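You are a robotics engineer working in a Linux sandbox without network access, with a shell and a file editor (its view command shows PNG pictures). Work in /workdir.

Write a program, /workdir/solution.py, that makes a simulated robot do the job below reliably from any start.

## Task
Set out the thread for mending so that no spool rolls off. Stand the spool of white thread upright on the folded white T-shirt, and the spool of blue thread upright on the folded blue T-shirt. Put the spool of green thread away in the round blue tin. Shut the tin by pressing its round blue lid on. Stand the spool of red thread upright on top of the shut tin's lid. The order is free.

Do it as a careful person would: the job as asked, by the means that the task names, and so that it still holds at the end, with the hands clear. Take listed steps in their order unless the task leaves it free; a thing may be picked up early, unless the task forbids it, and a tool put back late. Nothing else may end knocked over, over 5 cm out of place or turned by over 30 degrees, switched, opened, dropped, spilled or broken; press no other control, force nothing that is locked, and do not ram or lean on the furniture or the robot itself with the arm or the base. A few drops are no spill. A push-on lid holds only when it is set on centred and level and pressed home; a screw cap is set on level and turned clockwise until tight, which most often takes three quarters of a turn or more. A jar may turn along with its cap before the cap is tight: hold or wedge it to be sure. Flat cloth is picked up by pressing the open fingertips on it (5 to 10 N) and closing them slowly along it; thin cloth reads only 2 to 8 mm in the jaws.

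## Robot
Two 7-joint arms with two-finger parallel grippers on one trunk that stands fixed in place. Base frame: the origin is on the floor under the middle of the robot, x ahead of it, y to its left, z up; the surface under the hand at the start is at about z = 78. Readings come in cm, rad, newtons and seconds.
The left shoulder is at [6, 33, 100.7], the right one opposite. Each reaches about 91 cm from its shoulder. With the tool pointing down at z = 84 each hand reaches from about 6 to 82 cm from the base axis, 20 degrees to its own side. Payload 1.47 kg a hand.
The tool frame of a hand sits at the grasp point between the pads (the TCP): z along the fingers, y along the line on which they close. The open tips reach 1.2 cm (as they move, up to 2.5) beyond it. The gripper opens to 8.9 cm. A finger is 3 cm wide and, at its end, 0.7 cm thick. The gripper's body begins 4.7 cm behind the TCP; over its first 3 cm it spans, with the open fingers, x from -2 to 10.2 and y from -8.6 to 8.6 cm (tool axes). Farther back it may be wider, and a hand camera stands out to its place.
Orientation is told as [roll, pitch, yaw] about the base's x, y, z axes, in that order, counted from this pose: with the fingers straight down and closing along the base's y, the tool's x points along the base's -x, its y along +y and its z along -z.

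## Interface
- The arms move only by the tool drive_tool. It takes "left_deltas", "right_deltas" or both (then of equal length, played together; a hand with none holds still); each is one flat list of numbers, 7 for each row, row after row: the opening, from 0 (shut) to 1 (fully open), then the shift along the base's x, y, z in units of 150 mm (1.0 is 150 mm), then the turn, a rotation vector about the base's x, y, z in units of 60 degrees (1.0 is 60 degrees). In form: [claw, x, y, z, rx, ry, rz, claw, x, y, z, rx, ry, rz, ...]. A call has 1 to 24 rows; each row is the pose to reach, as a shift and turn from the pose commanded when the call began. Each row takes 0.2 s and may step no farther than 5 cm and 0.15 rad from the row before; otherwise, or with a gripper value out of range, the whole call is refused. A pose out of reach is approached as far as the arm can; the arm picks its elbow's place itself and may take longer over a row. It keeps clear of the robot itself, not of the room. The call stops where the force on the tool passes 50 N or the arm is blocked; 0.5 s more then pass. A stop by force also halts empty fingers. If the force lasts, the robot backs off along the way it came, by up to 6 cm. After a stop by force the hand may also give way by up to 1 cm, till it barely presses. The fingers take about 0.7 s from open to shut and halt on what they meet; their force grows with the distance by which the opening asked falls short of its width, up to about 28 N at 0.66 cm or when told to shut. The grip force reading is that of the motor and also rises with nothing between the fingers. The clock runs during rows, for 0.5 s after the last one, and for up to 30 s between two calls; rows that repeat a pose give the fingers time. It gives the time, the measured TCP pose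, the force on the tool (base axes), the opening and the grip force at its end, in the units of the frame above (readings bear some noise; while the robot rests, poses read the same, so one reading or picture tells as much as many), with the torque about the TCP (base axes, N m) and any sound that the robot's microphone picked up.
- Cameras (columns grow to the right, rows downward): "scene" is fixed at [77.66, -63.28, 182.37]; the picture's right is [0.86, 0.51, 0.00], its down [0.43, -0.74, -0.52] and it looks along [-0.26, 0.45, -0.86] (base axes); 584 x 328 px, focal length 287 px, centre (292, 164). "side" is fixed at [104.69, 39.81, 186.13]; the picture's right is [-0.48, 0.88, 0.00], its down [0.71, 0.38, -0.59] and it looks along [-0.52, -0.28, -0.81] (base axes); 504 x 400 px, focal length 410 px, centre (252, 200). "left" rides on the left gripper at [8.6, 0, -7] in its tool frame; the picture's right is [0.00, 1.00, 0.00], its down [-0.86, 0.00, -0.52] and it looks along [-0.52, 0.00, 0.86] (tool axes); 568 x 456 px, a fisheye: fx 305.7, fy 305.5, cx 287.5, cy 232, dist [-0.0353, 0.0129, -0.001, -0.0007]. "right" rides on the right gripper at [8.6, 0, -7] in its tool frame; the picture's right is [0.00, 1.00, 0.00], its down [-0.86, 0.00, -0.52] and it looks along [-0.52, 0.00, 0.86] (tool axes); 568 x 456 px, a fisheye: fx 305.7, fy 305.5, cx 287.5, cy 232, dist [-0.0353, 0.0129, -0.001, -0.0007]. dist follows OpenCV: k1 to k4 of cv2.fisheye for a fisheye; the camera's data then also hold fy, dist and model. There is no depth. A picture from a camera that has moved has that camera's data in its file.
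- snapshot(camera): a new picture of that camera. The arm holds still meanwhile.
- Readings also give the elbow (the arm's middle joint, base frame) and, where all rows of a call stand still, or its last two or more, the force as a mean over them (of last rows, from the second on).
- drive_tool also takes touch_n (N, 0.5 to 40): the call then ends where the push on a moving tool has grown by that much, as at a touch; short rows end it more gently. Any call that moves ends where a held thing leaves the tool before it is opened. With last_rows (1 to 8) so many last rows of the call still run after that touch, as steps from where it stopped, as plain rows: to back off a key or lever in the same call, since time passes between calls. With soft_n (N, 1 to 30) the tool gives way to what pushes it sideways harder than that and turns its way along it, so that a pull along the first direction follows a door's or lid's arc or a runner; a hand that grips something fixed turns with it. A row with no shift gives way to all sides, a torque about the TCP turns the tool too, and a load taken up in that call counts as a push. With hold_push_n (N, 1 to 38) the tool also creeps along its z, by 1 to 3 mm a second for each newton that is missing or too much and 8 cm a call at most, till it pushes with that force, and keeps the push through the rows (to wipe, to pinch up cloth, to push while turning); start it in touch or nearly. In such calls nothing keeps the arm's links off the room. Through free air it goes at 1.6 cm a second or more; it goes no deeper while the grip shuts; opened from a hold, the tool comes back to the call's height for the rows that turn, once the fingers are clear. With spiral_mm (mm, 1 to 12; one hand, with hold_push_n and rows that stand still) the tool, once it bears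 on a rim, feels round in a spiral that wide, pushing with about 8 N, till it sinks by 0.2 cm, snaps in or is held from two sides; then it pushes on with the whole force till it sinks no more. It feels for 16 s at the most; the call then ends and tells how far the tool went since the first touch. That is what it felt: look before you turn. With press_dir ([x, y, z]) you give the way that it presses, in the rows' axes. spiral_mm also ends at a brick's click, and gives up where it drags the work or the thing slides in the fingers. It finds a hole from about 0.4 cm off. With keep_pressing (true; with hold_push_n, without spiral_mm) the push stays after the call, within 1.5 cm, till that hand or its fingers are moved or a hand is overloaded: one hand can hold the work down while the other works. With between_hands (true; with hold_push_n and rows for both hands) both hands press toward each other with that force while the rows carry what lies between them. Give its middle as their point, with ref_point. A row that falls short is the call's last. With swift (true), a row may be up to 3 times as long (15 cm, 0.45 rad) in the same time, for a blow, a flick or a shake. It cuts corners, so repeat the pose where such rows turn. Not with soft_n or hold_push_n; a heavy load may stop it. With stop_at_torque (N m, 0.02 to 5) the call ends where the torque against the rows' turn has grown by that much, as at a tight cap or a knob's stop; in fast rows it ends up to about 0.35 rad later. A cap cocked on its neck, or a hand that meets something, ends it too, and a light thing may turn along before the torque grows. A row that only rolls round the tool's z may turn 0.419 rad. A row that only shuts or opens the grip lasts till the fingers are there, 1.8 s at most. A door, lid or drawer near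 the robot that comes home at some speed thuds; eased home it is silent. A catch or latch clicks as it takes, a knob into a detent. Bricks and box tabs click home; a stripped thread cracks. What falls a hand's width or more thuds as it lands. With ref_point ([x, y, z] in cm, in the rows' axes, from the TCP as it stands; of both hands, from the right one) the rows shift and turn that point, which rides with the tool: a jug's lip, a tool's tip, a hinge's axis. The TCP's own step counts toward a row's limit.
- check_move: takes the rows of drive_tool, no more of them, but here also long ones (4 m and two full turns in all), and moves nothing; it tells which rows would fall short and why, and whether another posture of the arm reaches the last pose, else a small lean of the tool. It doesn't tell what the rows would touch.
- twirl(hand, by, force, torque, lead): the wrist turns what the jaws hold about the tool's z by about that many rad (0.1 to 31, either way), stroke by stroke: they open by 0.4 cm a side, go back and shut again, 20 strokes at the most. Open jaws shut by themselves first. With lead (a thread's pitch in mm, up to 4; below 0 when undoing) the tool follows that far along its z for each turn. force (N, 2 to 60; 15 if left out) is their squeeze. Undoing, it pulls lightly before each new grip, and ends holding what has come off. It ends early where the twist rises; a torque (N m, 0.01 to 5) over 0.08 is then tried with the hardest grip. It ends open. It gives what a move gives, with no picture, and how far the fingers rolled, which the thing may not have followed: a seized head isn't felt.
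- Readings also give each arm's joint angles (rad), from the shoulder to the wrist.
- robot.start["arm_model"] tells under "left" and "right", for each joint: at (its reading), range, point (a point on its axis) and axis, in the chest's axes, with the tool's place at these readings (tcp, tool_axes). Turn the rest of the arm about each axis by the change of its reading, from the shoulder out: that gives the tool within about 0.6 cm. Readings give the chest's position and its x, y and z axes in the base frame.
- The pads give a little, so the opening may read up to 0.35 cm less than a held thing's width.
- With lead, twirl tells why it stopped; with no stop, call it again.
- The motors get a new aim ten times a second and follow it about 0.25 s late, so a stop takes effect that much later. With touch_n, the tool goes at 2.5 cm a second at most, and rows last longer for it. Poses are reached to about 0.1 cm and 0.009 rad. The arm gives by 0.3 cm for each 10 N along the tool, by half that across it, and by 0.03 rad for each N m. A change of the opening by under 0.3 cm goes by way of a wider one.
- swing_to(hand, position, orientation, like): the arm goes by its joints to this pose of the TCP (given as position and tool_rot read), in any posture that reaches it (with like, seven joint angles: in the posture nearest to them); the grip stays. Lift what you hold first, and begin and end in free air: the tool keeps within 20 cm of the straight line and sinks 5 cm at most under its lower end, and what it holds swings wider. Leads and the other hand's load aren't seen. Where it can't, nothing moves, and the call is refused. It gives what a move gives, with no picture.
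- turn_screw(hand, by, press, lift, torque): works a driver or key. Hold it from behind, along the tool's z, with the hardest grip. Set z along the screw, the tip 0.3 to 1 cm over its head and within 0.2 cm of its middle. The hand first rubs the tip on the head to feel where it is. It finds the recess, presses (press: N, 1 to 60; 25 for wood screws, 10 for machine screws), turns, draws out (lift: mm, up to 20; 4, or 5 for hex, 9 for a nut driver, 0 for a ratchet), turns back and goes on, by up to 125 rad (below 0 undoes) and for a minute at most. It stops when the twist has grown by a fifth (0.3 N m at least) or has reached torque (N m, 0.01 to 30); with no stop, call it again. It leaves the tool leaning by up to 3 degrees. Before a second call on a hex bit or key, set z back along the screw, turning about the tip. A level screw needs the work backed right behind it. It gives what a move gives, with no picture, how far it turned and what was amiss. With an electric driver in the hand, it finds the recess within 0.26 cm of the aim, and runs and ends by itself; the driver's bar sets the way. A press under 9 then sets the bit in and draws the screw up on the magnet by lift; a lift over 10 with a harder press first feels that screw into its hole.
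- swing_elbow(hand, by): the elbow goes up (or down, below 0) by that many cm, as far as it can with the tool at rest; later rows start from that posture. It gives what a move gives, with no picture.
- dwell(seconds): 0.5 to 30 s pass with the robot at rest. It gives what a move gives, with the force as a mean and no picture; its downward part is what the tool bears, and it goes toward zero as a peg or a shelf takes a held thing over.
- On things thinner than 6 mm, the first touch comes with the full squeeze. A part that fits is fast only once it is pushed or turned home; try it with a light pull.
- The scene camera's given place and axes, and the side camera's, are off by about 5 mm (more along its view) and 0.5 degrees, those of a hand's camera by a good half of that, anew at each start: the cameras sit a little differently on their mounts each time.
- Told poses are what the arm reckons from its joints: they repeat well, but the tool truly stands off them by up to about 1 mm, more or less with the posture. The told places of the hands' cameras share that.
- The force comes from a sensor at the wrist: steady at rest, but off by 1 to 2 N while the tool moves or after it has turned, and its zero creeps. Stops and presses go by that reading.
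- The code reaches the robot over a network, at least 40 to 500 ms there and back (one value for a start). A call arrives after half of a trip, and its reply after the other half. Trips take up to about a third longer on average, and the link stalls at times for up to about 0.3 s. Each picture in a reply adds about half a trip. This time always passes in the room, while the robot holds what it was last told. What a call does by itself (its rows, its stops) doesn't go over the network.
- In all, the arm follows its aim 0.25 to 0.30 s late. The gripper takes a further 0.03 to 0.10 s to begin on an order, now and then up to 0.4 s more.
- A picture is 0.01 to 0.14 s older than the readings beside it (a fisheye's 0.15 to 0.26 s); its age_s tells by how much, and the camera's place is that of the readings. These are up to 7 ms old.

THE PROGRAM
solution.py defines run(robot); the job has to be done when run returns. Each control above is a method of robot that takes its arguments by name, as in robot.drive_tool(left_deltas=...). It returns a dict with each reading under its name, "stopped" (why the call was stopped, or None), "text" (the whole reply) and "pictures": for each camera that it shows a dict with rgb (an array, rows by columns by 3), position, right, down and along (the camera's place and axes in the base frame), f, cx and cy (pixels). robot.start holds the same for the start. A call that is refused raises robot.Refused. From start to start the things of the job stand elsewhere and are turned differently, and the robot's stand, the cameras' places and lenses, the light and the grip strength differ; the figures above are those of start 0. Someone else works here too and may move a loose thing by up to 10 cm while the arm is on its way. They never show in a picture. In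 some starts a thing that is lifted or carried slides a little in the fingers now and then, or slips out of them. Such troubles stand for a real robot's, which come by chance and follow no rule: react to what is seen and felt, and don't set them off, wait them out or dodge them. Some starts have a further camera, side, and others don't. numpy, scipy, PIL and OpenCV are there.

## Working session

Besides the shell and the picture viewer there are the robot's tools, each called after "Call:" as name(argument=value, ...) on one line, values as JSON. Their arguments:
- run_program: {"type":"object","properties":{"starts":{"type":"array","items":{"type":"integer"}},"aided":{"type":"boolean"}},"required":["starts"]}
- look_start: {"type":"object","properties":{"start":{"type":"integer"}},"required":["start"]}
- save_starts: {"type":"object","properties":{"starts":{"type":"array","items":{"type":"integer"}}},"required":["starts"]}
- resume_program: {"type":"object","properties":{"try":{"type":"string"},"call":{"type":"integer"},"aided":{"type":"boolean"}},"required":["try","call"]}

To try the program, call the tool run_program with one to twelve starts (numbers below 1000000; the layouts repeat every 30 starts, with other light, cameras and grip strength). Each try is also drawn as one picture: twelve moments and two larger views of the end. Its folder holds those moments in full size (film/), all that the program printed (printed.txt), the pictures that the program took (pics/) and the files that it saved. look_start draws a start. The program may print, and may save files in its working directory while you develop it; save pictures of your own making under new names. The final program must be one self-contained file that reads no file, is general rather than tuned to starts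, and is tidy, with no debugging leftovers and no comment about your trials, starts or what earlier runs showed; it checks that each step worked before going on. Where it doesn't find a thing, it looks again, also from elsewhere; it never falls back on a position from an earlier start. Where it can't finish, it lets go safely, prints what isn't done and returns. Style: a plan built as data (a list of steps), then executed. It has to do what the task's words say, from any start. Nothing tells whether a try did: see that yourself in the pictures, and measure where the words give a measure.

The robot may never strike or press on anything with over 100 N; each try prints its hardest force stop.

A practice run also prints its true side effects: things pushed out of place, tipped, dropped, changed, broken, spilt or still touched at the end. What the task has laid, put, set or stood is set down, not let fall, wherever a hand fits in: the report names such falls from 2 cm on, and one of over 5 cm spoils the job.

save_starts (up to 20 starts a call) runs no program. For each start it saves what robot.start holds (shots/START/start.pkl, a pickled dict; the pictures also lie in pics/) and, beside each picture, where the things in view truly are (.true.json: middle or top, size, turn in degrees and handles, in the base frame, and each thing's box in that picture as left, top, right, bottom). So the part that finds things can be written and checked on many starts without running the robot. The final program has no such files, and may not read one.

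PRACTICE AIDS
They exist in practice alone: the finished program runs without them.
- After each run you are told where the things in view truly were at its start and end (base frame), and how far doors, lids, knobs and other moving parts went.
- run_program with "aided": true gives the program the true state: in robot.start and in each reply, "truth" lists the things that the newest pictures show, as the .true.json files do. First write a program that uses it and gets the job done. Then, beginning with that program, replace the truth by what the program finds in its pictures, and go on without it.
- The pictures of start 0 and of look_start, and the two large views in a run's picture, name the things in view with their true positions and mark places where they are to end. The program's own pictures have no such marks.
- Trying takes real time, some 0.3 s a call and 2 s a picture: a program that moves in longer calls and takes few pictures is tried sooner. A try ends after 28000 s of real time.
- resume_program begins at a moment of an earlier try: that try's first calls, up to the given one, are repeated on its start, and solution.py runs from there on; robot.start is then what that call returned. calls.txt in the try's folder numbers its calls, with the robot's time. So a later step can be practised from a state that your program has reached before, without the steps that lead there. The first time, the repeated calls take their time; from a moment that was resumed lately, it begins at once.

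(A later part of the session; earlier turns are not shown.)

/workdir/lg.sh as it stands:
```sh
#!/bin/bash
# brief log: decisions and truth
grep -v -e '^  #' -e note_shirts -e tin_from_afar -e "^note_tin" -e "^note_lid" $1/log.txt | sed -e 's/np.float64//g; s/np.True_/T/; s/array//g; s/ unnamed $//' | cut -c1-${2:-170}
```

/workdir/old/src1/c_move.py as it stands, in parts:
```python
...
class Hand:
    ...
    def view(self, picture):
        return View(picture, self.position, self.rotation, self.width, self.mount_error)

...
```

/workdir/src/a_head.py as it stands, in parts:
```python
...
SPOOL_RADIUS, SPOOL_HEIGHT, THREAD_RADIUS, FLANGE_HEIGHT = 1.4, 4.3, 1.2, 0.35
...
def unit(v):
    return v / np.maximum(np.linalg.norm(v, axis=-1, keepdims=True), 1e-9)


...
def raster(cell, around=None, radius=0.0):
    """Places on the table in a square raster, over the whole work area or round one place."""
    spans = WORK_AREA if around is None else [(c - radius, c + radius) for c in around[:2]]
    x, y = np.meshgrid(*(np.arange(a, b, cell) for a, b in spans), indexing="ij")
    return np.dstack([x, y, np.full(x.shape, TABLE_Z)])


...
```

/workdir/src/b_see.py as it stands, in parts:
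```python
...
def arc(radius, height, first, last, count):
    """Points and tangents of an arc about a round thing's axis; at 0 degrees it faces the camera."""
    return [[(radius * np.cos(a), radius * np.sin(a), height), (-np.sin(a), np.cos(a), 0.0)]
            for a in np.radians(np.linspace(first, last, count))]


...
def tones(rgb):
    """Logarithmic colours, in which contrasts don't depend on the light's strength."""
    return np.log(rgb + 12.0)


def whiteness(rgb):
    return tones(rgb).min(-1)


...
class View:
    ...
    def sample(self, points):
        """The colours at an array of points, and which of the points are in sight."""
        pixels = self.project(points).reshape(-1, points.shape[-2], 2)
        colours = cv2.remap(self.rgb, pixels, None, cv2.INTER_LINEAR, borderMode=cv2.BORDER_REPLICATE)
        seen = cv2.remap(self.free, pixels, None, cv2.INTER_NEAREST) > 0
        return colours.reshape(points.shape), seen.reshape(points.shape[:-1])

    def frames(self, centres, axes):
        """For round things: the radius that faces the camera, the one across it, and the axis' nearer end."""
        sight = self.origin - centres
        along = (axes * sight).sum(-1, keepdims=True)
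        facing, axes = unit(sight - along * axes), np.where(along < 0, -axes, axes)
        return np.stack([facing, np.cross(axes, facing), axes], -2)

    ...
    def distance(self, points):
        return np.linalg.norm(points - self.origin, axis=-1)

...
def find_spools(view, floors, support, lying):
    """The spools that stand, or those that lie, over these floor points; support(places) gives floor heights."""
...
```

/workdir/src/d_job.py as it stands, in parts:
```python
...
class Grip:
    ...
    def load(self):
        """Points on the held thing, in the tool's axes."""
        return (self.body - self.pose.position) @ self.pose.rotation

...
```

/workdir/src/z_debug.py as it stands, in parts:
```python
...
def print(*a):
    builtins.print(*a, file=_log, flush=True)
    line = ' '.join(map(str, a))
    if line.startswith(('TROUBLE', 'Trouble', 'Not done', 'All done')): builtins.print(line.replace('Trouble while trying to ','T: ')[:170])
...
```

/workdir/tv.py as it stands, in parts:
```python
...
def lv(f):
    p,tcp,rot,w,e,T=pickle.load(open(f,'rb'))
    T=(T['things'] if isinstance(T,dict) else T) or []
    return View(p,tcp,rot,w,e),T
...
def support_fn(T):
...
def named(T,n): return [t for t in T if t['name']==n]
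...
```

```bash
cd /workdir && ./lg.sh runs/022_start63 170 | sed -n 6,140p
```

```text
    TRUE spool[46.4, 26.7, 80.2]/0
    TRUE spool[46.3, 26.7, 83.2]/0
    TRUE spool[50.0, 48.2, 85.1]/0
    TRUE spool[50.0, 48.1, 82.1]/0
    TRUE spool[50.0, 48.1, 82.2]/0
note_spools 0.1s white[49.94 47.97 82.15]0.85
note_spools 0.5s green[40.69 -1.03 80.15]0.99 red[42.   19.99 80.15]1.08 white[49.96 47.6  82.15]0.58 blue[41.99 -8.11 80.15]1.02
choose_move 0.6s ('right', ([41.99, -8.11, 80.95]), (0.65), 0.0, 5.2, True, ([ 50., -38.,  80.]), True)
note_spools 0.1s green[40.6  -0.63 80.15]1.07 blue[42.14 -7.93 80.15]1.05
note_spools 0.1s green[40.62 -0.57 80.15]1.03 blue[42.2  -7.83 80.15]1.04
    TRUE spool[42.2, -7.8, 80.2]/0
    TRUE spool[42.2, -7.8, 83.2]/0
    TRUE spool[47.3, -30.0, 81.4]/90 t-shirt[51.7, -36.6, 79.0]/0 lid[56.1, -9.2, 79.7]/0
Trouble while trying to stand the blue spool on the blue shirt: the right hand doesn't hold the blue spool (any more)
note_spools 5.2s green[40.43 -0.83 80.15]1.00 red[41.99 20.   80.15]1.07 blue[ 47.25 -30.23  81.4 ][0.58 0.81 0.  ]0.72
choose_move 0.2s ('right', ([ 48.24, -28.85,  83.17]), (2.26), -0.55, 6.0, True, ([ 46., -32.,  80.]), False)
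note_spools 0.7s blue[ 47.42 -30.19  81.4 ][-0.53 -0.85 -0.  ]0.79
choose_move 0.2s ('right', ([ 46.52, -31.63,  83.17]), (5.34), -0.55, 6.0, True, ([ 46., -32.,  80.]), False)
note_spools 0.5s blue[ 47.23 -30.32  81.4 ][-0.56 -0.83 -0.  ]0.95
note_spools 0.6s 
note_spools 0.6s 
note_spools 0.6s blue[ 47.35 -30.08  81.4 ][-0.55 -0.83 -0.  ]0.82
choose_move 0.2s ('right', ([ 46.42, -31.5 ,  83.17]), (5.37), -0.55, 6.0, True, ([ 46., -32.,  80.]), False)
note_spools 0.6s blue[ 47.28 -30.2   81.4 ][-0.56 -0.83 -0.  ]1.00
note_spools 0.6s 
note_spools 0.6s 
note_spools 0.7s blue[ 47.32 -30.05  81.4 ][-0.56 -0.83 -0.  ]0.81
choose_move 0.2s ('right', ([ 46.36, -31.46,  83.17]), (5.38), -0.55, 6.0, True, ([ 46., -32.,  80.]), False)
note_spools 0.6s blue[ 47.25 -30.24  81.4 ][-0.56 -0.83 -0.  ]1.02
note_spools 0.4s 
note_spools 0.6s 
note_spools 0.7s blue[ 47.3  -30.03  81.4 ][-0.54 -0.84 -0.  ]0.77
choose_move 0.2s ('right', ([ 46.39, -31.47,  83.17]), (5.36), -0.55, 6.0, True, ([ 46., -32.,  80.]), False)
note_spools 0.7s blue[ 47.25 -30.28  81.4 ][-0.56 -0.83 -0.  ]1.00
note_spools 0.6s 
note_spools 0.5s 
note_spools 0.7s blue[ 47.32 -30.08  81.4 ][-0.55 -0.84 -0.  ]0.76
choose_move 0.3s ('right', ([ 46.4 , -31.5 ,  83.17]), (5.36), -0.55, 6.0, True, ([ 46., -32.,  80.]), False)
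note_spools 0.5s 
Trouble while trying to stand the blue spool on the blue shirt: the blue spool doesn't keep its place
note_spools 4.1s green[40.72 -1.   80.15]1.00 red[42.02 19.99 80.15]1.07 white[49.88 47.61 82.15]0.60 blue[ 47.32 -30.23  81.4 ][0.58 0.82 0.  ]0.72
choose_move 0.5s ('left', ([40.72, -1.  , 80.95]), (0.65), 0.0, 6.0, True, ([55.78, 12.15, 78.4 ]), True)
note_spools 0.2s green[40.66 -0.64 80.15]1.04
note_spools 0.2s green[40.68 -0.59 80.15]1.06
Trouble while trying to put the green spool in the tin: the tin seems to have been moved
note_spools 4.4s green[40.48 -0.86 80.15]0.99 red[41.98 20.   80.15]1.06 blue[ 47.39 -30.3   81.4 ][0.57 0.82 0.  ]0.70
choose_move 0.5s ('left', ([40.48, -0.86, 80.95]), (0.65), 0.0, 6.0, True, ([55.32, 11.68, 78.4 ]), True)
note_spools 0.1s green[40.63 -0.63 80.15]1.06
note_spools 0.1s green[40.66 -0.6  80.15]1.06
    TRUE spool[40.7, -0.6, 80.2]/0
    TRUE spool[40.8, -0.6, 85.3]/0
    TRUE spool[55.3, 11.7, 91.7]/1
    TRUE spool[55.9, 12.4, 84.1]/0
    TRUE spool[56.0, 12.3, 80.6]/0
    TRUE spool[56.0, 12.4, 80.5]/0
note_spools 0.2s green[55.97 12.21 80.55]1.06 red[41.79 20.18 80.15]1.07
note_spools 5.5s green[56.23 11.86 80.55]0.96 red[42.01 19.99 80.15]1.07 blue[ 47.32 -30.22  81.4 ][0.56 0.83 0.  ]0.70
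note_spools 0.1s green[56.01 12.22 80.55]1.06 red[41.85 20.21 80.15]1.09
    TRUE lid[56.1, -9.3, 79.7]/0
    TRUE t-shirt[51.7, -36.7, 79.0]/0 lid[56.3, -8.7, 79.7]/0
Trouble while trying to press the lid on the tin: the left hand doesn't hold the lid (any more)
note_spools 3.5s green[56.09 11.91 80.55]0.96 red[41.96 20.01 80.15]1.06 blue[ 47.38 -30.31  81.4 ][0.59 0.81 0.  ]0.70
note_spools 0.1s green[55.96 12.23 80.55]1.05 red[41.8  20.23 80.15]1.08
    TRUE lid[56.3, -8.8, 90.1]/0
    TRUE lid[56.0, 12.4, 89.7]/4
    TRUE lid[56.1, 12.4, 88.8]/3
Trouble while trying to press the lid on the tin: the lid doesn't settle on the rim
    TRUE lid[56.0, 12.4, 89.5]/3
    TRUE lid[56.3, -8.8, 92.7]/3
    TRUE lid[56.3, -8.8, 82.9]/3
    TRUE lid[56.3, -8.8, 80.1]/3
note_spools 4.0s green[55.71 11.97 80.55]0.95 red[42.02 20.02 80.15]1.06 blue[ 47.28 -30.34  81.4 ][-0.59 -0.81 -0.  ]0.71
choose_move 0.2s ('right', ([ 46.28, -31.71,  83.17]), (5.41), -0.55, 6.0, True, ([ 46., -32.,  80.]), False)
note_spools 0.6s blue[ 47.24 -30.26  81.4 ][-0.55 -0.84 -0.  ]1.00
note_spools 0.6s 
note_spools 0.5s 
note_spools 0.6s blue[ 47.25 -30.03  81.4 ][-0.54 -0.84 -0.  ]0.81
choose_move 0.2s ('right', ([ 46.33, -31.45,  83.17]), (5.36), -0.55, 6.0, True, ([ 46., -32.,  80.]), False)
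note_spools 0.7s 
note_spools 0.7s 
note_spools 0.8s blue[ 47.33 -30.05  81.4 ][-0.54 -0.84 -0.  ]0.78
choose_move 0.2s ('right', ([ 46.4 , -31.48,  83.17]), (5.36), -0.55, 6.0, True, ([ 46., -32.,  80.]), False)
note_spools 0.6s 
note_spools 0.5s 
note_spools 0.7s blue[ 47.31 -30.05  81.4 ][-0.56 -0.83 -0.  ]0.78
choose_move 0.2s ('right', ([ 46.35, -31.46,  83.17]), (5.38), -0.55, 6.0, True, ([ 46., -32.,  80.]), False)
note_spools 0.7s 
note_spools 0.5s 
note_spools 0.5s blue[ 47.34 -30.07  81.4 ][-0.54 -0.84 -0.  ]0.82
choose_move 0.2s ('right', ([ 46.43, -31.5 ,  83.17]), (5.35), -0.55, 6.0, True, ([ 46., -32.,  80.]), False)
note_spools 0.7s 
note_spools 0.7s 
note_spools 0.5s blue[ 47.27 -30.06  81.4 ][-0.55 -0.84 -0.  ]0.82
choose_move 0.2s ('right', ([ 46.34, -31.48,  83.17]), (5.36), -0.55, 6.0, True, ([ 46., -32.,  80.]), False)
note_spools 0.5s 
Trouble while trying to stand the blue spool on the blue shirt: the blue spool doesn't keep its place
note_spools 5.6s green[56.27 11.84 80.55]0.96 red[41.97 19.96 80.15]1.07 blue[ 47.26 -30.29  81.4 ][0.56 0.83 0.  ]0.70
choose_move 0.2s ('right', ([ 48.21, -28.88,  83.17]), (2.23), -0.55, 6.0, True, ([ 46., -32.,  80.]), False)
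note_spools 0.7s blue[ 47.39 -30.2   81.4 ][-0.54 -0.84 -0.  ]0.84
choose_move 0.2s ('right', ([ 46.48, -31.63,  83.17]), (5.35), -0.55, 6.0, True, ([ 46., -32.,  80.]), False)
note_spools 0.6s 
note_spools 0.5s 
note_spools 0.6s blue[ 47.35 -30.07  81.4 ][-0.53 -0.85 -0.  ]0.81
choose_move 0.2s ('right', ([ 46.45, -31.51,  83.17]), (5.34), -0.55, 6.0, True, ([ 46., -32.,  80.]), False)
note_spools 0.6s 
note_spools 0.5s 
note_spools 0.7s blue[ 47.29 -30.07  81.4 ][-0.55 -0.84 -0.  ]0.79
choose_move 0.2s ('right', ([ 46.36, -31.49,  83.17]), (5.36), -0.55, 6.0, True, ([ 46., -32.,  80.]), False)
note_spools 0.4s 
note_spools 0.7s 
note_spools 0.5s blue[ 47.32 -30.05  81.4 ][-0.55 -0.84 -0.  ]0.80
choose_move 0.2s ('right', ([ 46.4 , -31.47,  83.17]), (5.36), -0.55, 6.0, True, ([ 46., -32.,  80.]), False)
note_spools 0.6s blue[ 47.21 -30.32  81.4 ][-0.57 -0.82 -0.  ]1.00
note_spools 0.5s 
note_spools 0.5s 
note_spools 0.6s blue[ 47.32 -30.09  81.4 ][-0.56 -0.83 -0.  ]0.80
choose_move 0.2s ('right', ([ 46.36, -31.49,  83.17]), (5.38), -0.55, 6.0, True, ([ 46., -32.,  80.]), False)
note_spools 0.6s 
Trouble while trying to stand the blue spool on the blue shirt: the blue spool doesn't keep its place
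note_spools 4.2s green[56.41 11.89 80.55]0.95 red[42.1  19.99 80.15]1.07 blue[ 47.22 -30.28  81.4 ][0.56 0.83 0.  ]0.70
note_spools 0.1s green[55.98 12.21 80.55]1.07 red[41.81 20.22 80.15]1.09
    TRUE lid[56.3, -8.8, 79.7]/0
    TRUE lid[56.3, -8.9, 90.0]/0
    TRUE lid[56.1, 12.4, 90.1]/0
    TRUE spool[56.0, 12.3, 80.5]/0 lid[56.1, 12.4, 86.9]/0
    TRUE spool[56.2, 12.2, 80.5]/0 tin[56.2, 12.4, 82.2]/0 lid[56.2, 12.4, 86.8]/0
note_spools 3.9s red[42.   19.97 80.15]1.06 blue[ 47.24 -30.29  81.4 ][0.56 0.83 0.  ]0.73
choose_move 0.7s ('left', ([42.  , 19.97, 81.24]), (0.65), -0.24, 6.0, True, ([60.01, 11.93, 86.95]), True)
note_spools 0.1s red[41.86 20.28 80.15]1.08
note_spools 0.1s red[41.73 20.32 80.15]1.03
    TRUE spool[41.8, 20.4, 80.2]/0
    TRUE spool[41.8, 20.4, 88.0]/0
    TRUE spool[60.1, 12.0, 93.6]/0
    TRUE spool[60.0, 12.4, 92.6]/0
    TRUE spool[60.0, 12.3, 89.1]/0
```

```bash
cd /workdir && cat t7.py; grep -n -e snapshot -e "^note_spools" -e Trouble runs/022_start63/log.txt | sed -n 20,48p | cut -c1-130; ./lg.sh runs/022_start63 150 | sed -n 141,190p
```

```text
import pickle,sys,cv2,numpy as np
def pic(f): return np.asarray(pickle.load(open(f,'rb'))[0]['rgb'],np.uint8)[...,::-1]
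if __name__=='__main__':
    out=sys.argv[1]; cols=int(sys.argv[2]); sc=float(sys.argv[3])
    ims=[]
    for f in sys.argv[4:]:
        im=cv2.resize(pic(f),None,fx=sc,fy=sc,interpolation=cv2.INTER_AREA).copy()
        cv2.putText(im,f[5:].replace('view_','').replace('.pkl',''),(5,14),0,0.45,(0,255,255),1); ims.append(im)
    while len(ims)%cols: ims.append(ims[0]*0)
    cv2.imwrite(out,np.vstack([np.hstack(ims[i:i+cols]) for i in range(0,len(ims),cols)]))
68:  #41 snapshot {'camera': 'left'}
69:  #42 snapshot {'camera': 'right'}
73:note_spools 5.2s green[40.43 -0.83 80.15]1.00 red[41.99 20.   80.15]1.07 blue[ 47.25 -30.23  81.4 ][0.58 0.81 0.  ]0.72 unnamed
77:  #45 snapshot {'camera': 'right'}
78:note_spools 0.7s blue[ 47.42 -30.19  81.4 ][-0.53 -0.85 -0.  ]0.79 unnamed 
82:  #48 snapshot {'camera': 'right'}
83:note_spools 0.5s blue[ 47.23 -30.32  81.4 ][-0.56 -0.83 -0.  ]0.95 unnamed 
85:  #50 snapshot {'camera': 'right'}
86:note_spools 0.6s  unnamed 
89:  #53 snapshot {'camera': 'right'}
90:note_spools 0.6s  unnamed 
92:  #55 snapshot {'camera': 'right'}
93:note_spools 0.6s blue[ 47.35 -30.08  81.4 ][-0.55 -0.83 -0.  ]0.82 unnamed 
97:  #58 snapshot {'camera': 'right'}
98:note_spools 0.6s blue[ 47.28 -30.2   81.4 ][-0.56 -0.83 -0.  ]1.00 unnamed 
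100:  #60 snapshot {'camera': 'right'}
101:note_spools 0.6s  unnamed 
104:  #63 snapshot {'camera': 'right'}
105:note_spools 0.6s  unnamed 
107:  #65 snapshot {'camera': 'right'}
108:note_spools 0.7s blue[ 47.32 -30.05  81.4 ][-0.56 -0.83 -0.  ]0.81 unnamed 
112:  #68 snapshot {'camera': 'right'}
113:note_spools 0.6s blue[ 47.25 -30.24  81.4 ][-0.56 -0.83 -0.  ]1.02 unnamed 
115:  #70 snapshot {'camera': 'right'}
116:note_spools 0.4s  unnamed 
119:  #73 snapshot {'camera': 'right'}
120:note_spools 0.6s  unnamed 
122:  #75 snapshot {'camera': 'right'}
123:note_spools 0.7s blue[ 47.3  -30.03  81.4 ][-0.54 -0.84 -0.  ]0.77 unnamed 
note_spools 0.2s red[59.86 12.09 89.1 ]1.09
note_spools 4.4s red[59.4  11.67 89.1 ]0.98 blue[ 47.31 -30.35  81.4 ][-0.58 -0.82 -0.  ]0.72
choose_move 0.2s ('right', ([ 46.33, -31.74,  83.17]), (5.39), -0.55, 6.0, True, ([ 46., -32.,  80.]), False)
note_spools 0.4s blue[ 47.2  -30.36  81.4 ][-0.56 -0.83 -0.  ]1.00
note_spools 0.6s 
note_spools 0.7s 
note_spools 0.5s blue[ 47.36 -30.07  81.4 ][-0.55 -0.83 -0.  ]0.85
choose_move 0.2s ('right', ([ 46.42, -31.49,  83.17]), (5.37), -0.55, 6.0, True, ([ 46., -32.,  80.]), False)
note_spools 0.5s blue[ 47.21 -30.29  81.4 ][-0.57 -0.82 -0.  ]1.02
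note_spools 0.4s 
note_spools 0.5s 
note_spools 0.7s blue[ 47.3  -30.08  81.4 ][-0.54 -0.84 -0.  ]0.83
choose_move 0.3s ('right', ([ 46.38, -31.51,  83.17]), (5.36), -0.55, 6.0, True, ([ 46., -32.,  80.]), False)
note_spools 0.5s blue[ 47.22 -30.32  81.4 ][-0.56 -0.83 -0.  ]1.01
note_spools 0.4s 
note_spools 0.6s 
note_spools 0.5s blue[ 47.29 -30.07  81.4 ][-0.53 -0.85 -0.  ]0.80
choose_move 0.2s ('right', ([ 46.39, -31.51,  83.17]), (5.35), -0.55, 6.0, True, ([ 46., -32.,  80.]), False)
note_spools 0.4s blue[ 47.23 -30.27  81.4 ][-0.54 -0.84 -0.  ]0.98
note_spools 0.5s blue[ 47.19 -30.26  81.4 ][-0.54 -0.84 -0.  ]0.99
    TRUE spool[47.3, -30.0, 85.2]/90
    TRUE spool[46.0, -32.8, 85.4]/42
    TRUE spool[46.0, -32.0, 86.1]/1
    TRUE spool[46.0, -32.0, 85.3]/1
    TRUE spool[46.0, -32.0, 82.2]/1
    TRUE spool[46.0, -32.0, 82.2]/0
note_spools 0.1s blue[ 46.18 -32.07  82.15]1.04
note_spools 0.4s red[60.17 11.83 89.1 ]0.98 blue[ 45.98 -32.2   82.15]0.97
note_spools 0.1s white[50.03 47.98 82.15]0.82
note_spools 0.6s red[59.48 11.77 89.1 ]0.98 blue[ 45.95 -32.24  82.15]0.99
All done.
```

```bash
cd /workdir && R=runs/022_start63; python3 t7.py v/a.png 3 0.75 $R/view_048_right.pkl $R/view_050_right.pkl $R/view_053_right.pkl $R/view_055_right.pkl $R/view_058_right.pkl $R/view_060_right.pkl; cat tv.py; cat base.py | head -40
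```

```text
import pickle,json,glob,time,sys,os,numpy as np
exec(open('src/a_head.py').read()+open('src/b_see.py').read())
np.set_printoptions(precision=2,suppress=True,linewidth=200)
def lv(f):
    p,tcp,rot,w,e,T=pickle.load(open(f,'rb'))
    T=(T['things'] if isinstance(T,dict) else T) or []
    return View(p,tcp,rot,w,e),T
def starts(r=range(20)):
    for s in r:
        st=pickle.load(open(f'shots/{s}/start.pkl','rb')); th={}
        for f in glob.glob(f'shots/{s}/pics/*.true.json'):
            for t in json.load(open(f))['things']: th[(t['name'],tuple(t['centre']))]=t
        for h in('left','right'):
            a=(st['pictures'][h],np.array(st[h+'_position']),Rotation.from_euler('xyz',st[h+'_tool_rot']).as_matrix()@TOOL_DOWN,st[h+'_width'])
            c=f'shots/{s}/mount_{h}.npy'
            if not os.path.exists(c): np.save(c,find_mount_error([View(*a)]))
            yield f'shot{s}{h[0]}',View(*a,np.load(c)),list(th.values())
def runs(pat):
    for f in sorted(glob.glob(f'runs/{pat}/view*.pkl')):
        v,T=lv(f)
        if np.any(pickle.load(open(f,'rb'))[4]): yield f[5:].replace('view_','').replace('_start','s')[:-4],v,T
def support_fn(T):
    def f(P):
        xy=np.asarray(P)[...,:2]; z=np.full(xy.shape[:-1],78.0)
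        for t in T:
            if 'shirt' in t['name']:
                d=xy-t['centre'][:2]; a=np.radians(t['yaw']); u=d@np.array([[np.cos(a),-np.sin(a)],[np.sin(a),np.cos(a)]])
                z=np.where((np.abs(u)<np.array(t['size'][:2])/2).all(-1),80,z)
        for t in sorted(T,key=lambda t:t['name']=='lid'):
            r=np.linalg.norm(xy-np.array(t['centre'][:2]),axis=-1)
            if t['name']=='sewing tin': z=np.where(r<9.6,78.4,z)
            if t['name']=='lid': z=np.where(r<9.8,t['centre'][2]+0.1,z)
        return z
    return f
def named(T,n): return [t for t in T if t['name']==n]
def crop(v,c,r=4.5,size=200,text=''):
    im=np.clip(v.rgb,0,255).astype(np.uint8)
    u=v.project(np.array([c],float))[0]; k=min(199,max(8,int(r/np.linalg.norm(v.origin-c)*305)))
    x,y=int(np.clip(u[0],0,567)),int(np.clip(u[1],0,455)); im=np.pad(im,((200,200),(200,200),(0,0)))
    o=cv2.resize(im[y+200-k:y+200+k,x+200-k:x+200+k,::-1],(size,size),interpolation=cv2.INTER_CUBIC)
    for i,l in enumerate(text.split('\n')): cv2.putText(o,l,(2,12+12*i),0,0.4,(0,255,255),1)
    return o
def tile(ims,out,cols=8):
    while len(ims)%cols: ims.append(ims[0]*0)
    cv2.imwrite(out,np.vstack([np.hstack(ims[i:i+cols]) for i in range(0,len(ims),cols)]))
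import numpy as np, cv2
from scipy.spatial.transform import Rotation as Rot
DOWN=np.diag([-1.,1.,-1.])
def ori(yaw=0,pitch=0,roll=0): return Rot.from_euler('xyz',[roll,pitch,yaw]).as_matrix()@DOWN
class B:
    def __init__(s,robot):
        s.r=robot; s.st=dict(robot.start); s.grip={h:min(1,s.st[h+'_width']/8.88) for h in('left','right')}
    def up(s,rep):
        s.st.update(rep); return rep
    def pose(s,h):
        return np.array(s.st[h+'_position'],float), Rot.from_euler('xyz',s.st[h+'_tool_rot']).as_matrix()@DOWN
    def go(s,h,p=None,R=None,g=None,step=4.0,hold=1,verbose=False,**kw):
        p0,R0=s.pose(h)
        p=p0 if p is None else np.array(p,float); R=R0 if R is None else R
        if g is not None: s.grip[h]=g
        d=p-p0; rv=Rot.from_matrix(R@R0.T).as_rotvec()
        n=max(1,int(np.ceil(max(np.linalg.norm(d)/step,np.linalg.norm(rv)/0.13))))
        if n+hold>24:
            s.go(h,p0+d/2,Rot.from_rotvec(rv/2).as_matrix()@R0,step=step,hold=0,**kw); return s.go(h,p,R,step=step,hold=hold,**kw)
        rows=[]
        for k in list(range(1,n+1))+[n]*hold:
            rows+=[s.grip[h],*(d*k/n/15),*(rv*k/n/(np.pi/3))]
        rep=s.up(s.r.drive_tool(**{h+'_deltas':[float(x) for x in rows]},**kw))
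        s.show(h,rep,p)
        if verbose: print(rep['text'])
        return rep
    def show(s,h,rep,p=None):
        print(h,'t',rep['clock'],'aim',None if p is None else np.round(p,2),'at',rep[h+'_position'],rep[h+'_tool_rot'],'F',rep[h+'_ft_force'],'T',rep[h+'_ft_torque'],'w',rep[h+'_width'],rep[h+'_gripper_force'],'q',rep[h+'_joint angles'],'stop',(rep['stopped'] or '')[:60],[l for l in rep['text'].split('\n') if not l.startswith(('left','right','chest','clock','stopped in'))])
    def snap(s,c):
        rep=s.up(s.r.snapshot(camera=c)); return rep
```

View /workdir/v/a.png

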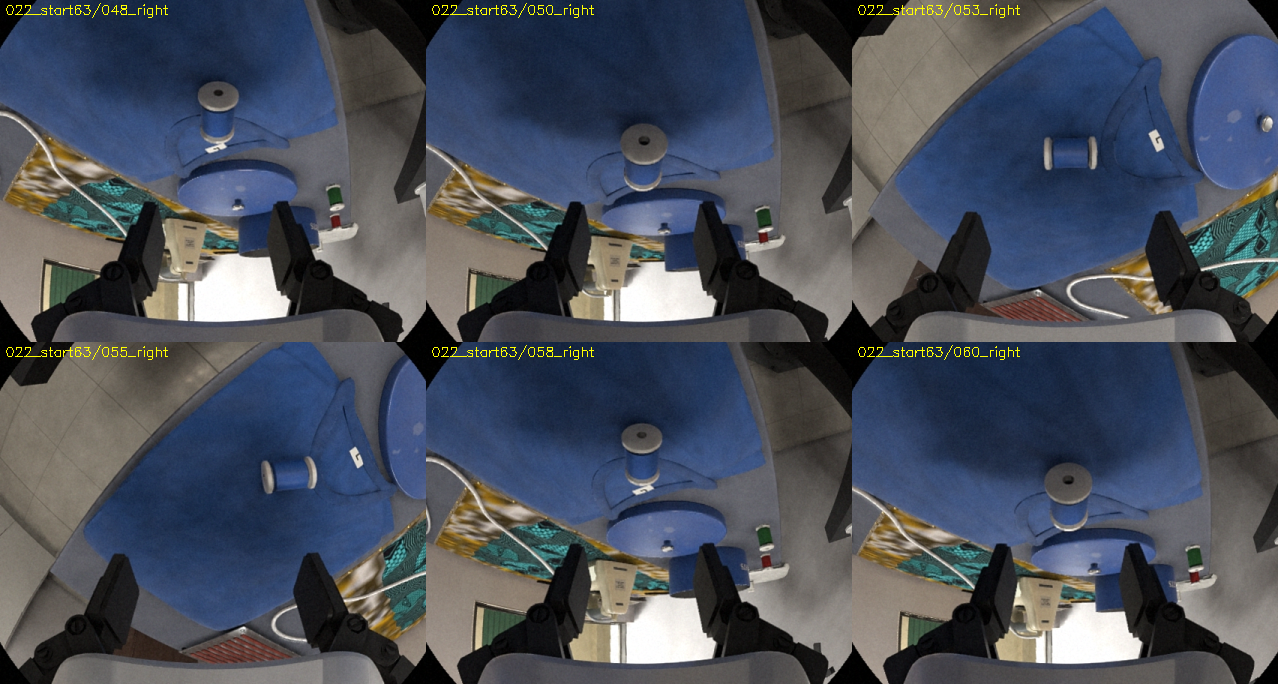

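```bash
cd /workdir && cat > t17.py <<'E'
exec(open('tv.py').read())
_e=examine_spool
def examine_spool(view, spool):
    s0=spool.score; r=_e(view,spool)
    frame = view.frames(spool.centre, spool.axis); side_on, _, end_on = frame @ unit(view.origin - spool.centre); end=SPOOL_HEIGHT/2
    rims = arc(SPOOL_RADIUS, end - 0.17, -40, 40, 6) + arc(SPOOL_RADIUS, 0.17 - end, -40, 40, 6)
    fl=view.sample(spool.centre + np.array(arc(0.9, end, 0, 330, 12) if end_on > 0.35 else rims)[:, 0] @ frame)[0]; w=np.median(fl,0)
    print('   ',spool.centre,spool.axis,'%.2f->%.2f'%(s0,spool.score),spool.colour,r,'end_on %.2f'%end_on,w,'dark %.2f ptp %.2f'%(view.white_level-whiteness(w),np.ptp(tones(w))))
    return r
for f in sys.argv[2:]:
    v,T=lv(f); sup=support_fn(T); around=np.array(eval(sys.argv[1]),float)
    floors=raster(0.4,around,16.0); floors[...,2]=sup(floors)
    print(f)
    find_spools(v,floors,sup,True)
E
R=runs/022_start63; python3 t17.py "[47.3,-30,80]" $R/view_048_right.pkl $R/view_050_right.pkl $R/view_053_right.pkl $R/view_055_right.pkl $R/view_060_right.pkl
```

```text
runs/022_start63/view_048_right.pkl
    [ 47.22 -30.31  81.4 ] [-0.55 -0.83 -0.  ] 0.75->0.95 blue True end_on 0.73 [79.19 76.08 75.64] dark 1.11 ptp 0.04
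    [ 35.37 -30.19  79.4 ] [-0.99 -0.04  0.12] 0.40->0.40 white False end_on 0.17 [79.75 75.31 67.01] dark 1.21 ptp 0.15
runs/022_start63/view_050_right.pkl
    [ 47.24 -30.18  81.4 ] [-0.56 -0.83 -0.  ] 0.76->0.96 blue False end_on 0.86 [77.03 73.2  71.75] dark 1.15 ptp 0.06
    [ 48.41 -28.1   81.4 ] [0.44 0.9  0.  ] 0.39->0.39 None False end_on 0.89 [ 67.05  75.42 100.77] dark 1.21 ptp 0.36
    [ 51.03 -28.51  81.4 ] [0.55 0.84 0.  ] 0.40->0.40 white False end_on 0.90 [ 66.92  81.86 117.9 ] dark 1.21 ptp 0.50
runs/022_start63/view_053_right.pkl
    [ 47.2  -30.18  81.4 ] [-0.56 -0.83 -0.  ] 0.66->0.66 blue True end_on 0.00 [124.15 120.14 120.64] dark 0.32 ptp 0.03
    [ 35.35 -39.71  79.4 ] [-0.99  0.03  0.16] 0.43->0.43 white True end_on 0.04 [105.26 100.59  95.56] dark 0.53 ptp 0.09
    [ 35.91 -26.42  79.4 ] [-0.99 -0.05 -0.09] 0.46->0.46 white True end_on 0.30 [83.39 79.98 78.93] dark 0.70 ptp 0.05
    [ 35.49 -34.52  79.4 ] [-0.99  0.01  0.12] 0.45->0.45 white True end_on 0.10 [99.59 95.61 92.13] dark 0.56 ptp 0.07
    [ 35.32 -42.7   79.4 ] [-0.98  0.03  0.18] 0.40->0.40 white True end_on 0.02 [111.16 105.51 100.53] dark 0.49 ptp 0.09
    [ 35.34 -31.9   79.4 ] [-0.98 -0.01  0.19] 0.42->0.42 white True end_on 0.05 [90.89 87.12 82.96] dark 0.66 ptp 0.08
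    [ 36.01 -23.94  79.4 ] [-1.   -0.01 -0.06] 0.42->0.42 white True end_on 0.26 [78.56 76.4  74.44] dark 0.75 ptp 0.05
runs/022_start63/view_055_right.pkl
    [ 47.35 -30.08  81.4 ] [-0.55 -0.84 -0.  ] 0.82->0.82 blue True end_on 0.26 [168.9  161.33 154.07] dark 0.07 ptp 0.09
    [ 35.3  -27.86  79.4 ] [-0.99  0.03  0.14] 0.48->0.48 white True end_on 0.01 [89.45 86.75 84.33] dark 0.61 ptp 0.05
    [ 35.41 -35.68  79.4 ] [-0.99 -0.07  0.08] 0.44->0.44 white True end_on 0.08 [83.79 80.22 75.65] dark 0.71 ptp 0.09
    [ 35.28 -43.62  79.4 ] [-1.   -0.01  0.09] 0.38->0.38 white True end_on 0.06 [94.47 90.39 85.54] dark 0.60 ptp 0.09
    [ 35.42 -38.18  79.4 ] [ 1.    0.04 -0.04] 0.41->0.41 white True end_on 0.11 [89.06 85.72 82.89] dark 0.63 ptp 0.06
    [ 35.3  -30.21  80.15] [-0.99  0.05  0.1 ] 0.50->0.50 white True end_on 0.06 [73.6 69.4 67.6] dark 0.80 ptp 0.07
runs/022_start63/view_060_right.pkl
    [ 47.17 -30.29  81.4 ] [-0.54 -0.84 -0.  ] 0.78->0.98 blue False end_on 0.85 [76.41 72.52 72.  ] dark 1.15 ptp 0.05
    [ 50.93 -28.43  81.4 ] [0.49 0.87 0.  ] 0.39->0.39 white False end_on 0.89 [ 69.09  87.6  123.49] dark 1.19 ptp 0.51
```

```bash
cd /workdir && ls runs | sed 's/_start.*//' | uniq -c | tr '\n' ' '; ls runs/*/view*.pkl | wc -l; cat > ts15.py <<'E'
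exec(open('tv.py').read())
import random, multiprocessing as mp
_e=examine_spool
REC=[]
def examine_spool(view, spool):
    r=_e(view,spool)
    frame = view.frames(spool.centre, spool.axis); side_on, _, end_on = frame @ unit(view.origin - spool.centre); end=SPOOL_HEIGHT/2
    rims = arc(SPOOL_RADIUS, end - 0.17, -40, 40, 6) + arc(SPOOL_RADIUS, 0.17 - end, -40, 40, 6)
    fl=view.sample(spool.centre + np.array(arc(0.9, end, 0, 330, 12) if end_on > 0.35 else rims)[:, 0] @ frame)[0]; w=np.median(fl,0)
    REC.append(dict(c=spool.centre.copy(),ax=spool.axis.copy(),score=spool.score,colour=spool.colour,dark=view.white_level-whiteness(w),ptp=np.ptp(tones(w)),end_on=end_on,dist=view.distance(spool.centre),up=spool.upright))
    return r
def one(f):
    try: v,T=lv(f)
    except Exception: return []
    if not T: return []
    sup=support_fn(T); REC.clear()
    floors=raster(0.4,None if v.tcp[2]>105 else v.tcp,16.0); floors[...,2]=sup(floors)
    find_spools(v,floors,sup,False); find_spools(v,floors,sup,True)
    S=named(T,'thread spool')
    for r in REC:
        d=[np.linalg.norm(np.cross(np.array(t['centre'])-r['c'],unit(v.origin-r['c']))) for t in S]
        r['f']=f; r['d']=min(d,default=99); r['tilt']=S[int(np.argmin(d))].get('tilt') if S else None
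    return list(REC)
if __name__=='__main__':
    fs=sorted(glob.glob('runs/01[2-9]*/view*.pkl')+glob.glob('runs/02*/view*.pkl')); random.seed(1); random.shuffle(fs)
    fs=fs[:700]+glob.glob('runs/022_start63/view*right.pkl')
    with mp.Pool(2) as p: R=sum(p.map(one,fs,8),[])
    pickle.dump(R,open('v/rec.pkl','wb')); print(len(R))
E
OMP_NUM_THREADS=1 timeout 570 python3 ts15.py; ./lg.sh runs/022_start68 150 | grep -n -B12 -A12 "fell short"
```

```text
      1 002       1 003       1 004       2 005       8 006       4 007       3 008       2 009       3 010       6 011       8 012       4 013       4 014       1 015       1 016       1 017       4 018      12 019       6 020       9 021      12 022 3591
13008
27-    TRUE spool[40.5, 7.5, 88.4]/0
28-    TRUE spool[55.7, 11.9, 91.6]/0
29-    TRUE spool[55.9, 12.5, 84.1]/0
30-    TRUE spool[56.0, 12.5, 80.6]/0
31-    TRUE spool[56.0, 12.5, 80.5]/0
32-note_spools 0.1s green[56.03 12.44 80.55]1.07
33-note_spools 0.6s blue[ 48.91 -42.35  82.15]0.98 green[56.22 12.25 80.55]0.96 red[ 42.8  -20.36  80.15]1.05
34-note_spools 0.1s green[55.98 12.44 80.55]1.06
35-    TRUE lid[56.2, -10.2, 79.7]/0
36-Trouble while trying to press the lid on the tin: the left hand doesn't hold the lid (any more)
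37-note_spools 0.5s blue[ 49.   -42.4   82.15]0.98 green[56.19 12.31 80.55]0.98 red[ 42.81 -20.37  80.15]1.05
38-note_spools 0.1s green[55.97 12.42 80.55]1.06
39:Trouble while trying to press the lid on the tin: the left hand didn't arrive (it fell short)
40-right_elbow: [-10.6, -43.6, 123.1]
41-chest position: [0.01, 0.01, 100.71]
42-chest axes: [[1.0, 0.0001, 0.0], [-0.0001, 1.0, 0.0], [0.0, 0.0, 1.0]]
43-note_spools 0.5s blue[ 48.97 -42.44  82.15]0.99 green[56.26 12.25 80.55]0.98 red[ 42.85 -20.41  80.15]1.04
44-note_spools 0.1s green[56.   12.38 80.55]1.06
45-    TRUE lid[56.2, -10.3, 79.7]/0
46-    TRUE lid[56.2, -10.3, 90.1]/0
47-    TRUE lid[56.0, 12.5, 89.7]/4
48-    TRUE lid[56.1, 12.4, 87.3]/3
49-    TRUE spool[56.1, 12.4, 80.5]/0 tin[56.1, 12.4, 82.2]/0 lid[56.1, 12.4, 86.8]/0
50-note_spools 0.5s blue[ 48.89 -42.39  82.15]0.98 red[ 42.86 -20.35  80.15]1.05
51-choose_move 0.6s ('left', ([ 42.86, -20.35,  81.11]), (1.7), -0.12, 5.2, True, ([60.11, 12.2 , 86.95]), True)
```

```bash
cd /workdir && cat > ts16.py <<'E'
import pickle,numpy as np
np.set_printoptions(precision=2,suppress=True,linewidth=200)
R=pickle.load(open('v/rec.pkl','rb'))
true=[r for r in R if r['d']<0.9 and r['tilt'] is not None and (r['up'] and r['tilt']<8 or not r['up'] and r['tilt']>80)]
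false=[r for r in R if r['d']>4]
print(len(true),len(false))
for up in (True,False):
    t=[r for r in true if r['up']==up and r['score']>0.56]
    print('up',up,len(t),'dark pct',np.percentile([r['dark'] for r in t],[50,90,99,100]),'ptp',np.percentile([r['ptp'] for r in t],[50,90,99,100]))
    print(' true rejected:',[(r['f'][5:],round(r['score'],2),round(float(r['dark']),2),round(float(r['ptp']),2)) for r in t if r['dark']>1.05 or r['ptp']>0.3][:8])
    for name,sel in (('dark',lambda r:r['dark']>=1.15 and r['ptp']<0.3),('coloured',lambda r:r['dark']<1.15 and r['ptp']<0.3 and r['colour'] not in('white',None))):
        f=sorted([r for r in false if r['up']==up and sel(r)],key=lambda r:-r['score'])
        print(' false',name,len(f),[(round(float(r['score']),2),r['colour'],round(float(r['dist']))) for r in f[:14]])
t=[r for r in true if not r['up'] and r['colour'] not in ('white',None) and r['dist']<28]
print(np.sort([r['score'] for r in t])[:30])
E
python3 ts16.py; grep -n -B8 -A3 "fell short" runs/022_start68/log.txt | cut -c1-200
```

```text
1282 8875
up True 1125 dark pct [0.1  0.35 0.69 2.13] ptp [0.07 0.14 0.18 1.17]
 true rejected: [('012_start10/view_106_left.pkl', np.float64(0.61), 2.12, 1.17), ('020_start10/view_124_left.pkl', np.float64(0.57), 2.13, 1.16)]
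 false dark 289 [(0.67, None, 40), (0.67, None, 40), (0.67, None, 13), (0.66, None, 40), (0.64, None, 13), (0.64, None, 17), (0.63, None, 40), (0.63, None, 40), (0.62, None, 40), (0.61, 'white', 42), (0.61, None, 13), (0.59, None, 17), (0.56, 'white', 13), (0.56, None, 42)]
 false coloured 11 [(0.48, 'blue', 52), (0.46, 'blue', 21), (0.45, 'blue', 14), (0.42, 'red', 33), (0.41, 'blue', 52), (0.41, 'blue', 48), (0.4, 'blue', 50), (0.39, 'red', 26), (0.39, 'blue', 53), (0.38, 'blue', 28), (0.38, 'blue', 54)]
up False 115 dark pct [0.35 1.2  1.23 1.23] ptp [0.05 0.09 0.14 0.16]
 true rejected: [('022_start63/view_358_right.pkl', np.float64(0.99), 1.13, 0.05), ('022_start63/view_058_right.pkl', np.float64(1.0), 1.14, 0.04), ('022_start63/view_338_right.pkl', np.float64(1.0), 1.21, 0.04), ('022_start63/view_234_right.pkl', np.float64(0.96), 1.18, 0.03), ('022_start63/view_197_right.pkl', np.float64(0.99), 1.23, 0.04), ('022_start63/view_080_right.pkl', np.float64(0.98), 1.2, 0.05), ('022_start63/view_181_right.pkl', np.float64(0.97), 1.2, 0.06), ('022_start63/view_080_right.pkl', np.float64(0.98), 1.2, 0.05)]
 false dark 780 [(0.71, 'white', 64), (0.68, 'white', 64), (0.68, 'white', 66), (0.68, 'white', 66), (0.68, 'white', 64), (0.68, 'white', 66), (0.68, 'white', 66), (0.68, 'white', 66), (0.68, 'white', 64), (0.67, 'white', 64), (0.66, None, 30), (0.66, 'white', 52), (0.65, None, 53), (0.65, 'white', 66)]
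 false coloured 146 [(0.67, 'blue', 58), (0.66, 'blue', 58), (0.61, 'red', 19), (0.6, 'red', 20), (0.59, 'green', 18), (0.56, 'red', 20), (0.55, 'red', 17), (0.54, 'red', 17), (0.54, 'red', 65), (0.54, 'red', 65), (0.53, 'red', 17), (0.53, 'blue', 31), (0.52, 'blue', 26), (0.52, 'red', 19)]
[0.6  0.61 0.61 0.62 0.62 0.62 0.62 0.64 0.64 0.64 0.65 0.65 0.65 0.66 0.66 0.66 0.67 0.67 0.68 0.68 0.76 0.76 0.77 0.78 0.78 0.79 0.79 0.8  0.8  0.8 ]
148-  #88 r t171.8 n8 [30.03, -44.01, 109.98] [0.0, 0.005, -0.801] F [-0.1, 0.1, -0.1] w 8.88 q [0.4, -0.9, -0.5, -2.3] 
149-  #89 l t176.3 n18 [55.97, 12.13, 93.2] [0.002, -0.002, 0.253] F [0.1, 0.0, 0.3] w 5.15 q [2.6, -0.5, -2.0, -2.2] 
150-  #90 l t177.6 n3 [55.99, 12.15, 92.48] [0.0, -0.002, 0.251] F [0.2, -0.1, 0.0] w 5.15 q [2.6, -0.5, -2.0, -2.1] 
151-  #91 snapshot {'camera': 'left'}
152-note_tin 0.4s (array([55.96, 12.44, 86.5 ]), [0.91])
153-note_spools 0.1s green[55.97 12.42 80.55]1.06 unnamed 
154-  #92 l t181.2 n11 [56.11, -5.43, 94.17] [-0.005, 0.004, 0.26] F [0.7, -0.5, -0.1] w 5.15 q [3.1, -1.2, -1.6, -1.7] 
155-  #93 l t182.1 n7 [56.12, -5.43, 94.21] [-0.012, 0.0, 0.267] F [-0.2, -0.1, -0.3] w 5.15 q [3.1, -1.2, -1.6, -1.7] 
156:Trouble while trying to press the lid on the tin: the left hand didn't arrive (it fell short)
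157-  #94 l t182.9 n3 [56.2, -5.25, 94.48] [-0.012, 0.0, 0.267] F [-0.2, -0.1, -0.1] w 5.15 q [3.1, -1.2, -1.6, -1.7] 
158-  #95 l t186.2 n12 [36.02, 23.95, 112.98] [0.009, -0.002, 0.105] F [0.4, -0.2, -0.3] w 8.83 q [2.0, -1.2, -0.7, -1.8] 
159-  #96 swing_to les: [0.44, -0.874, -0.492, 2.241, -0.372, 1.705, -2.285]
```

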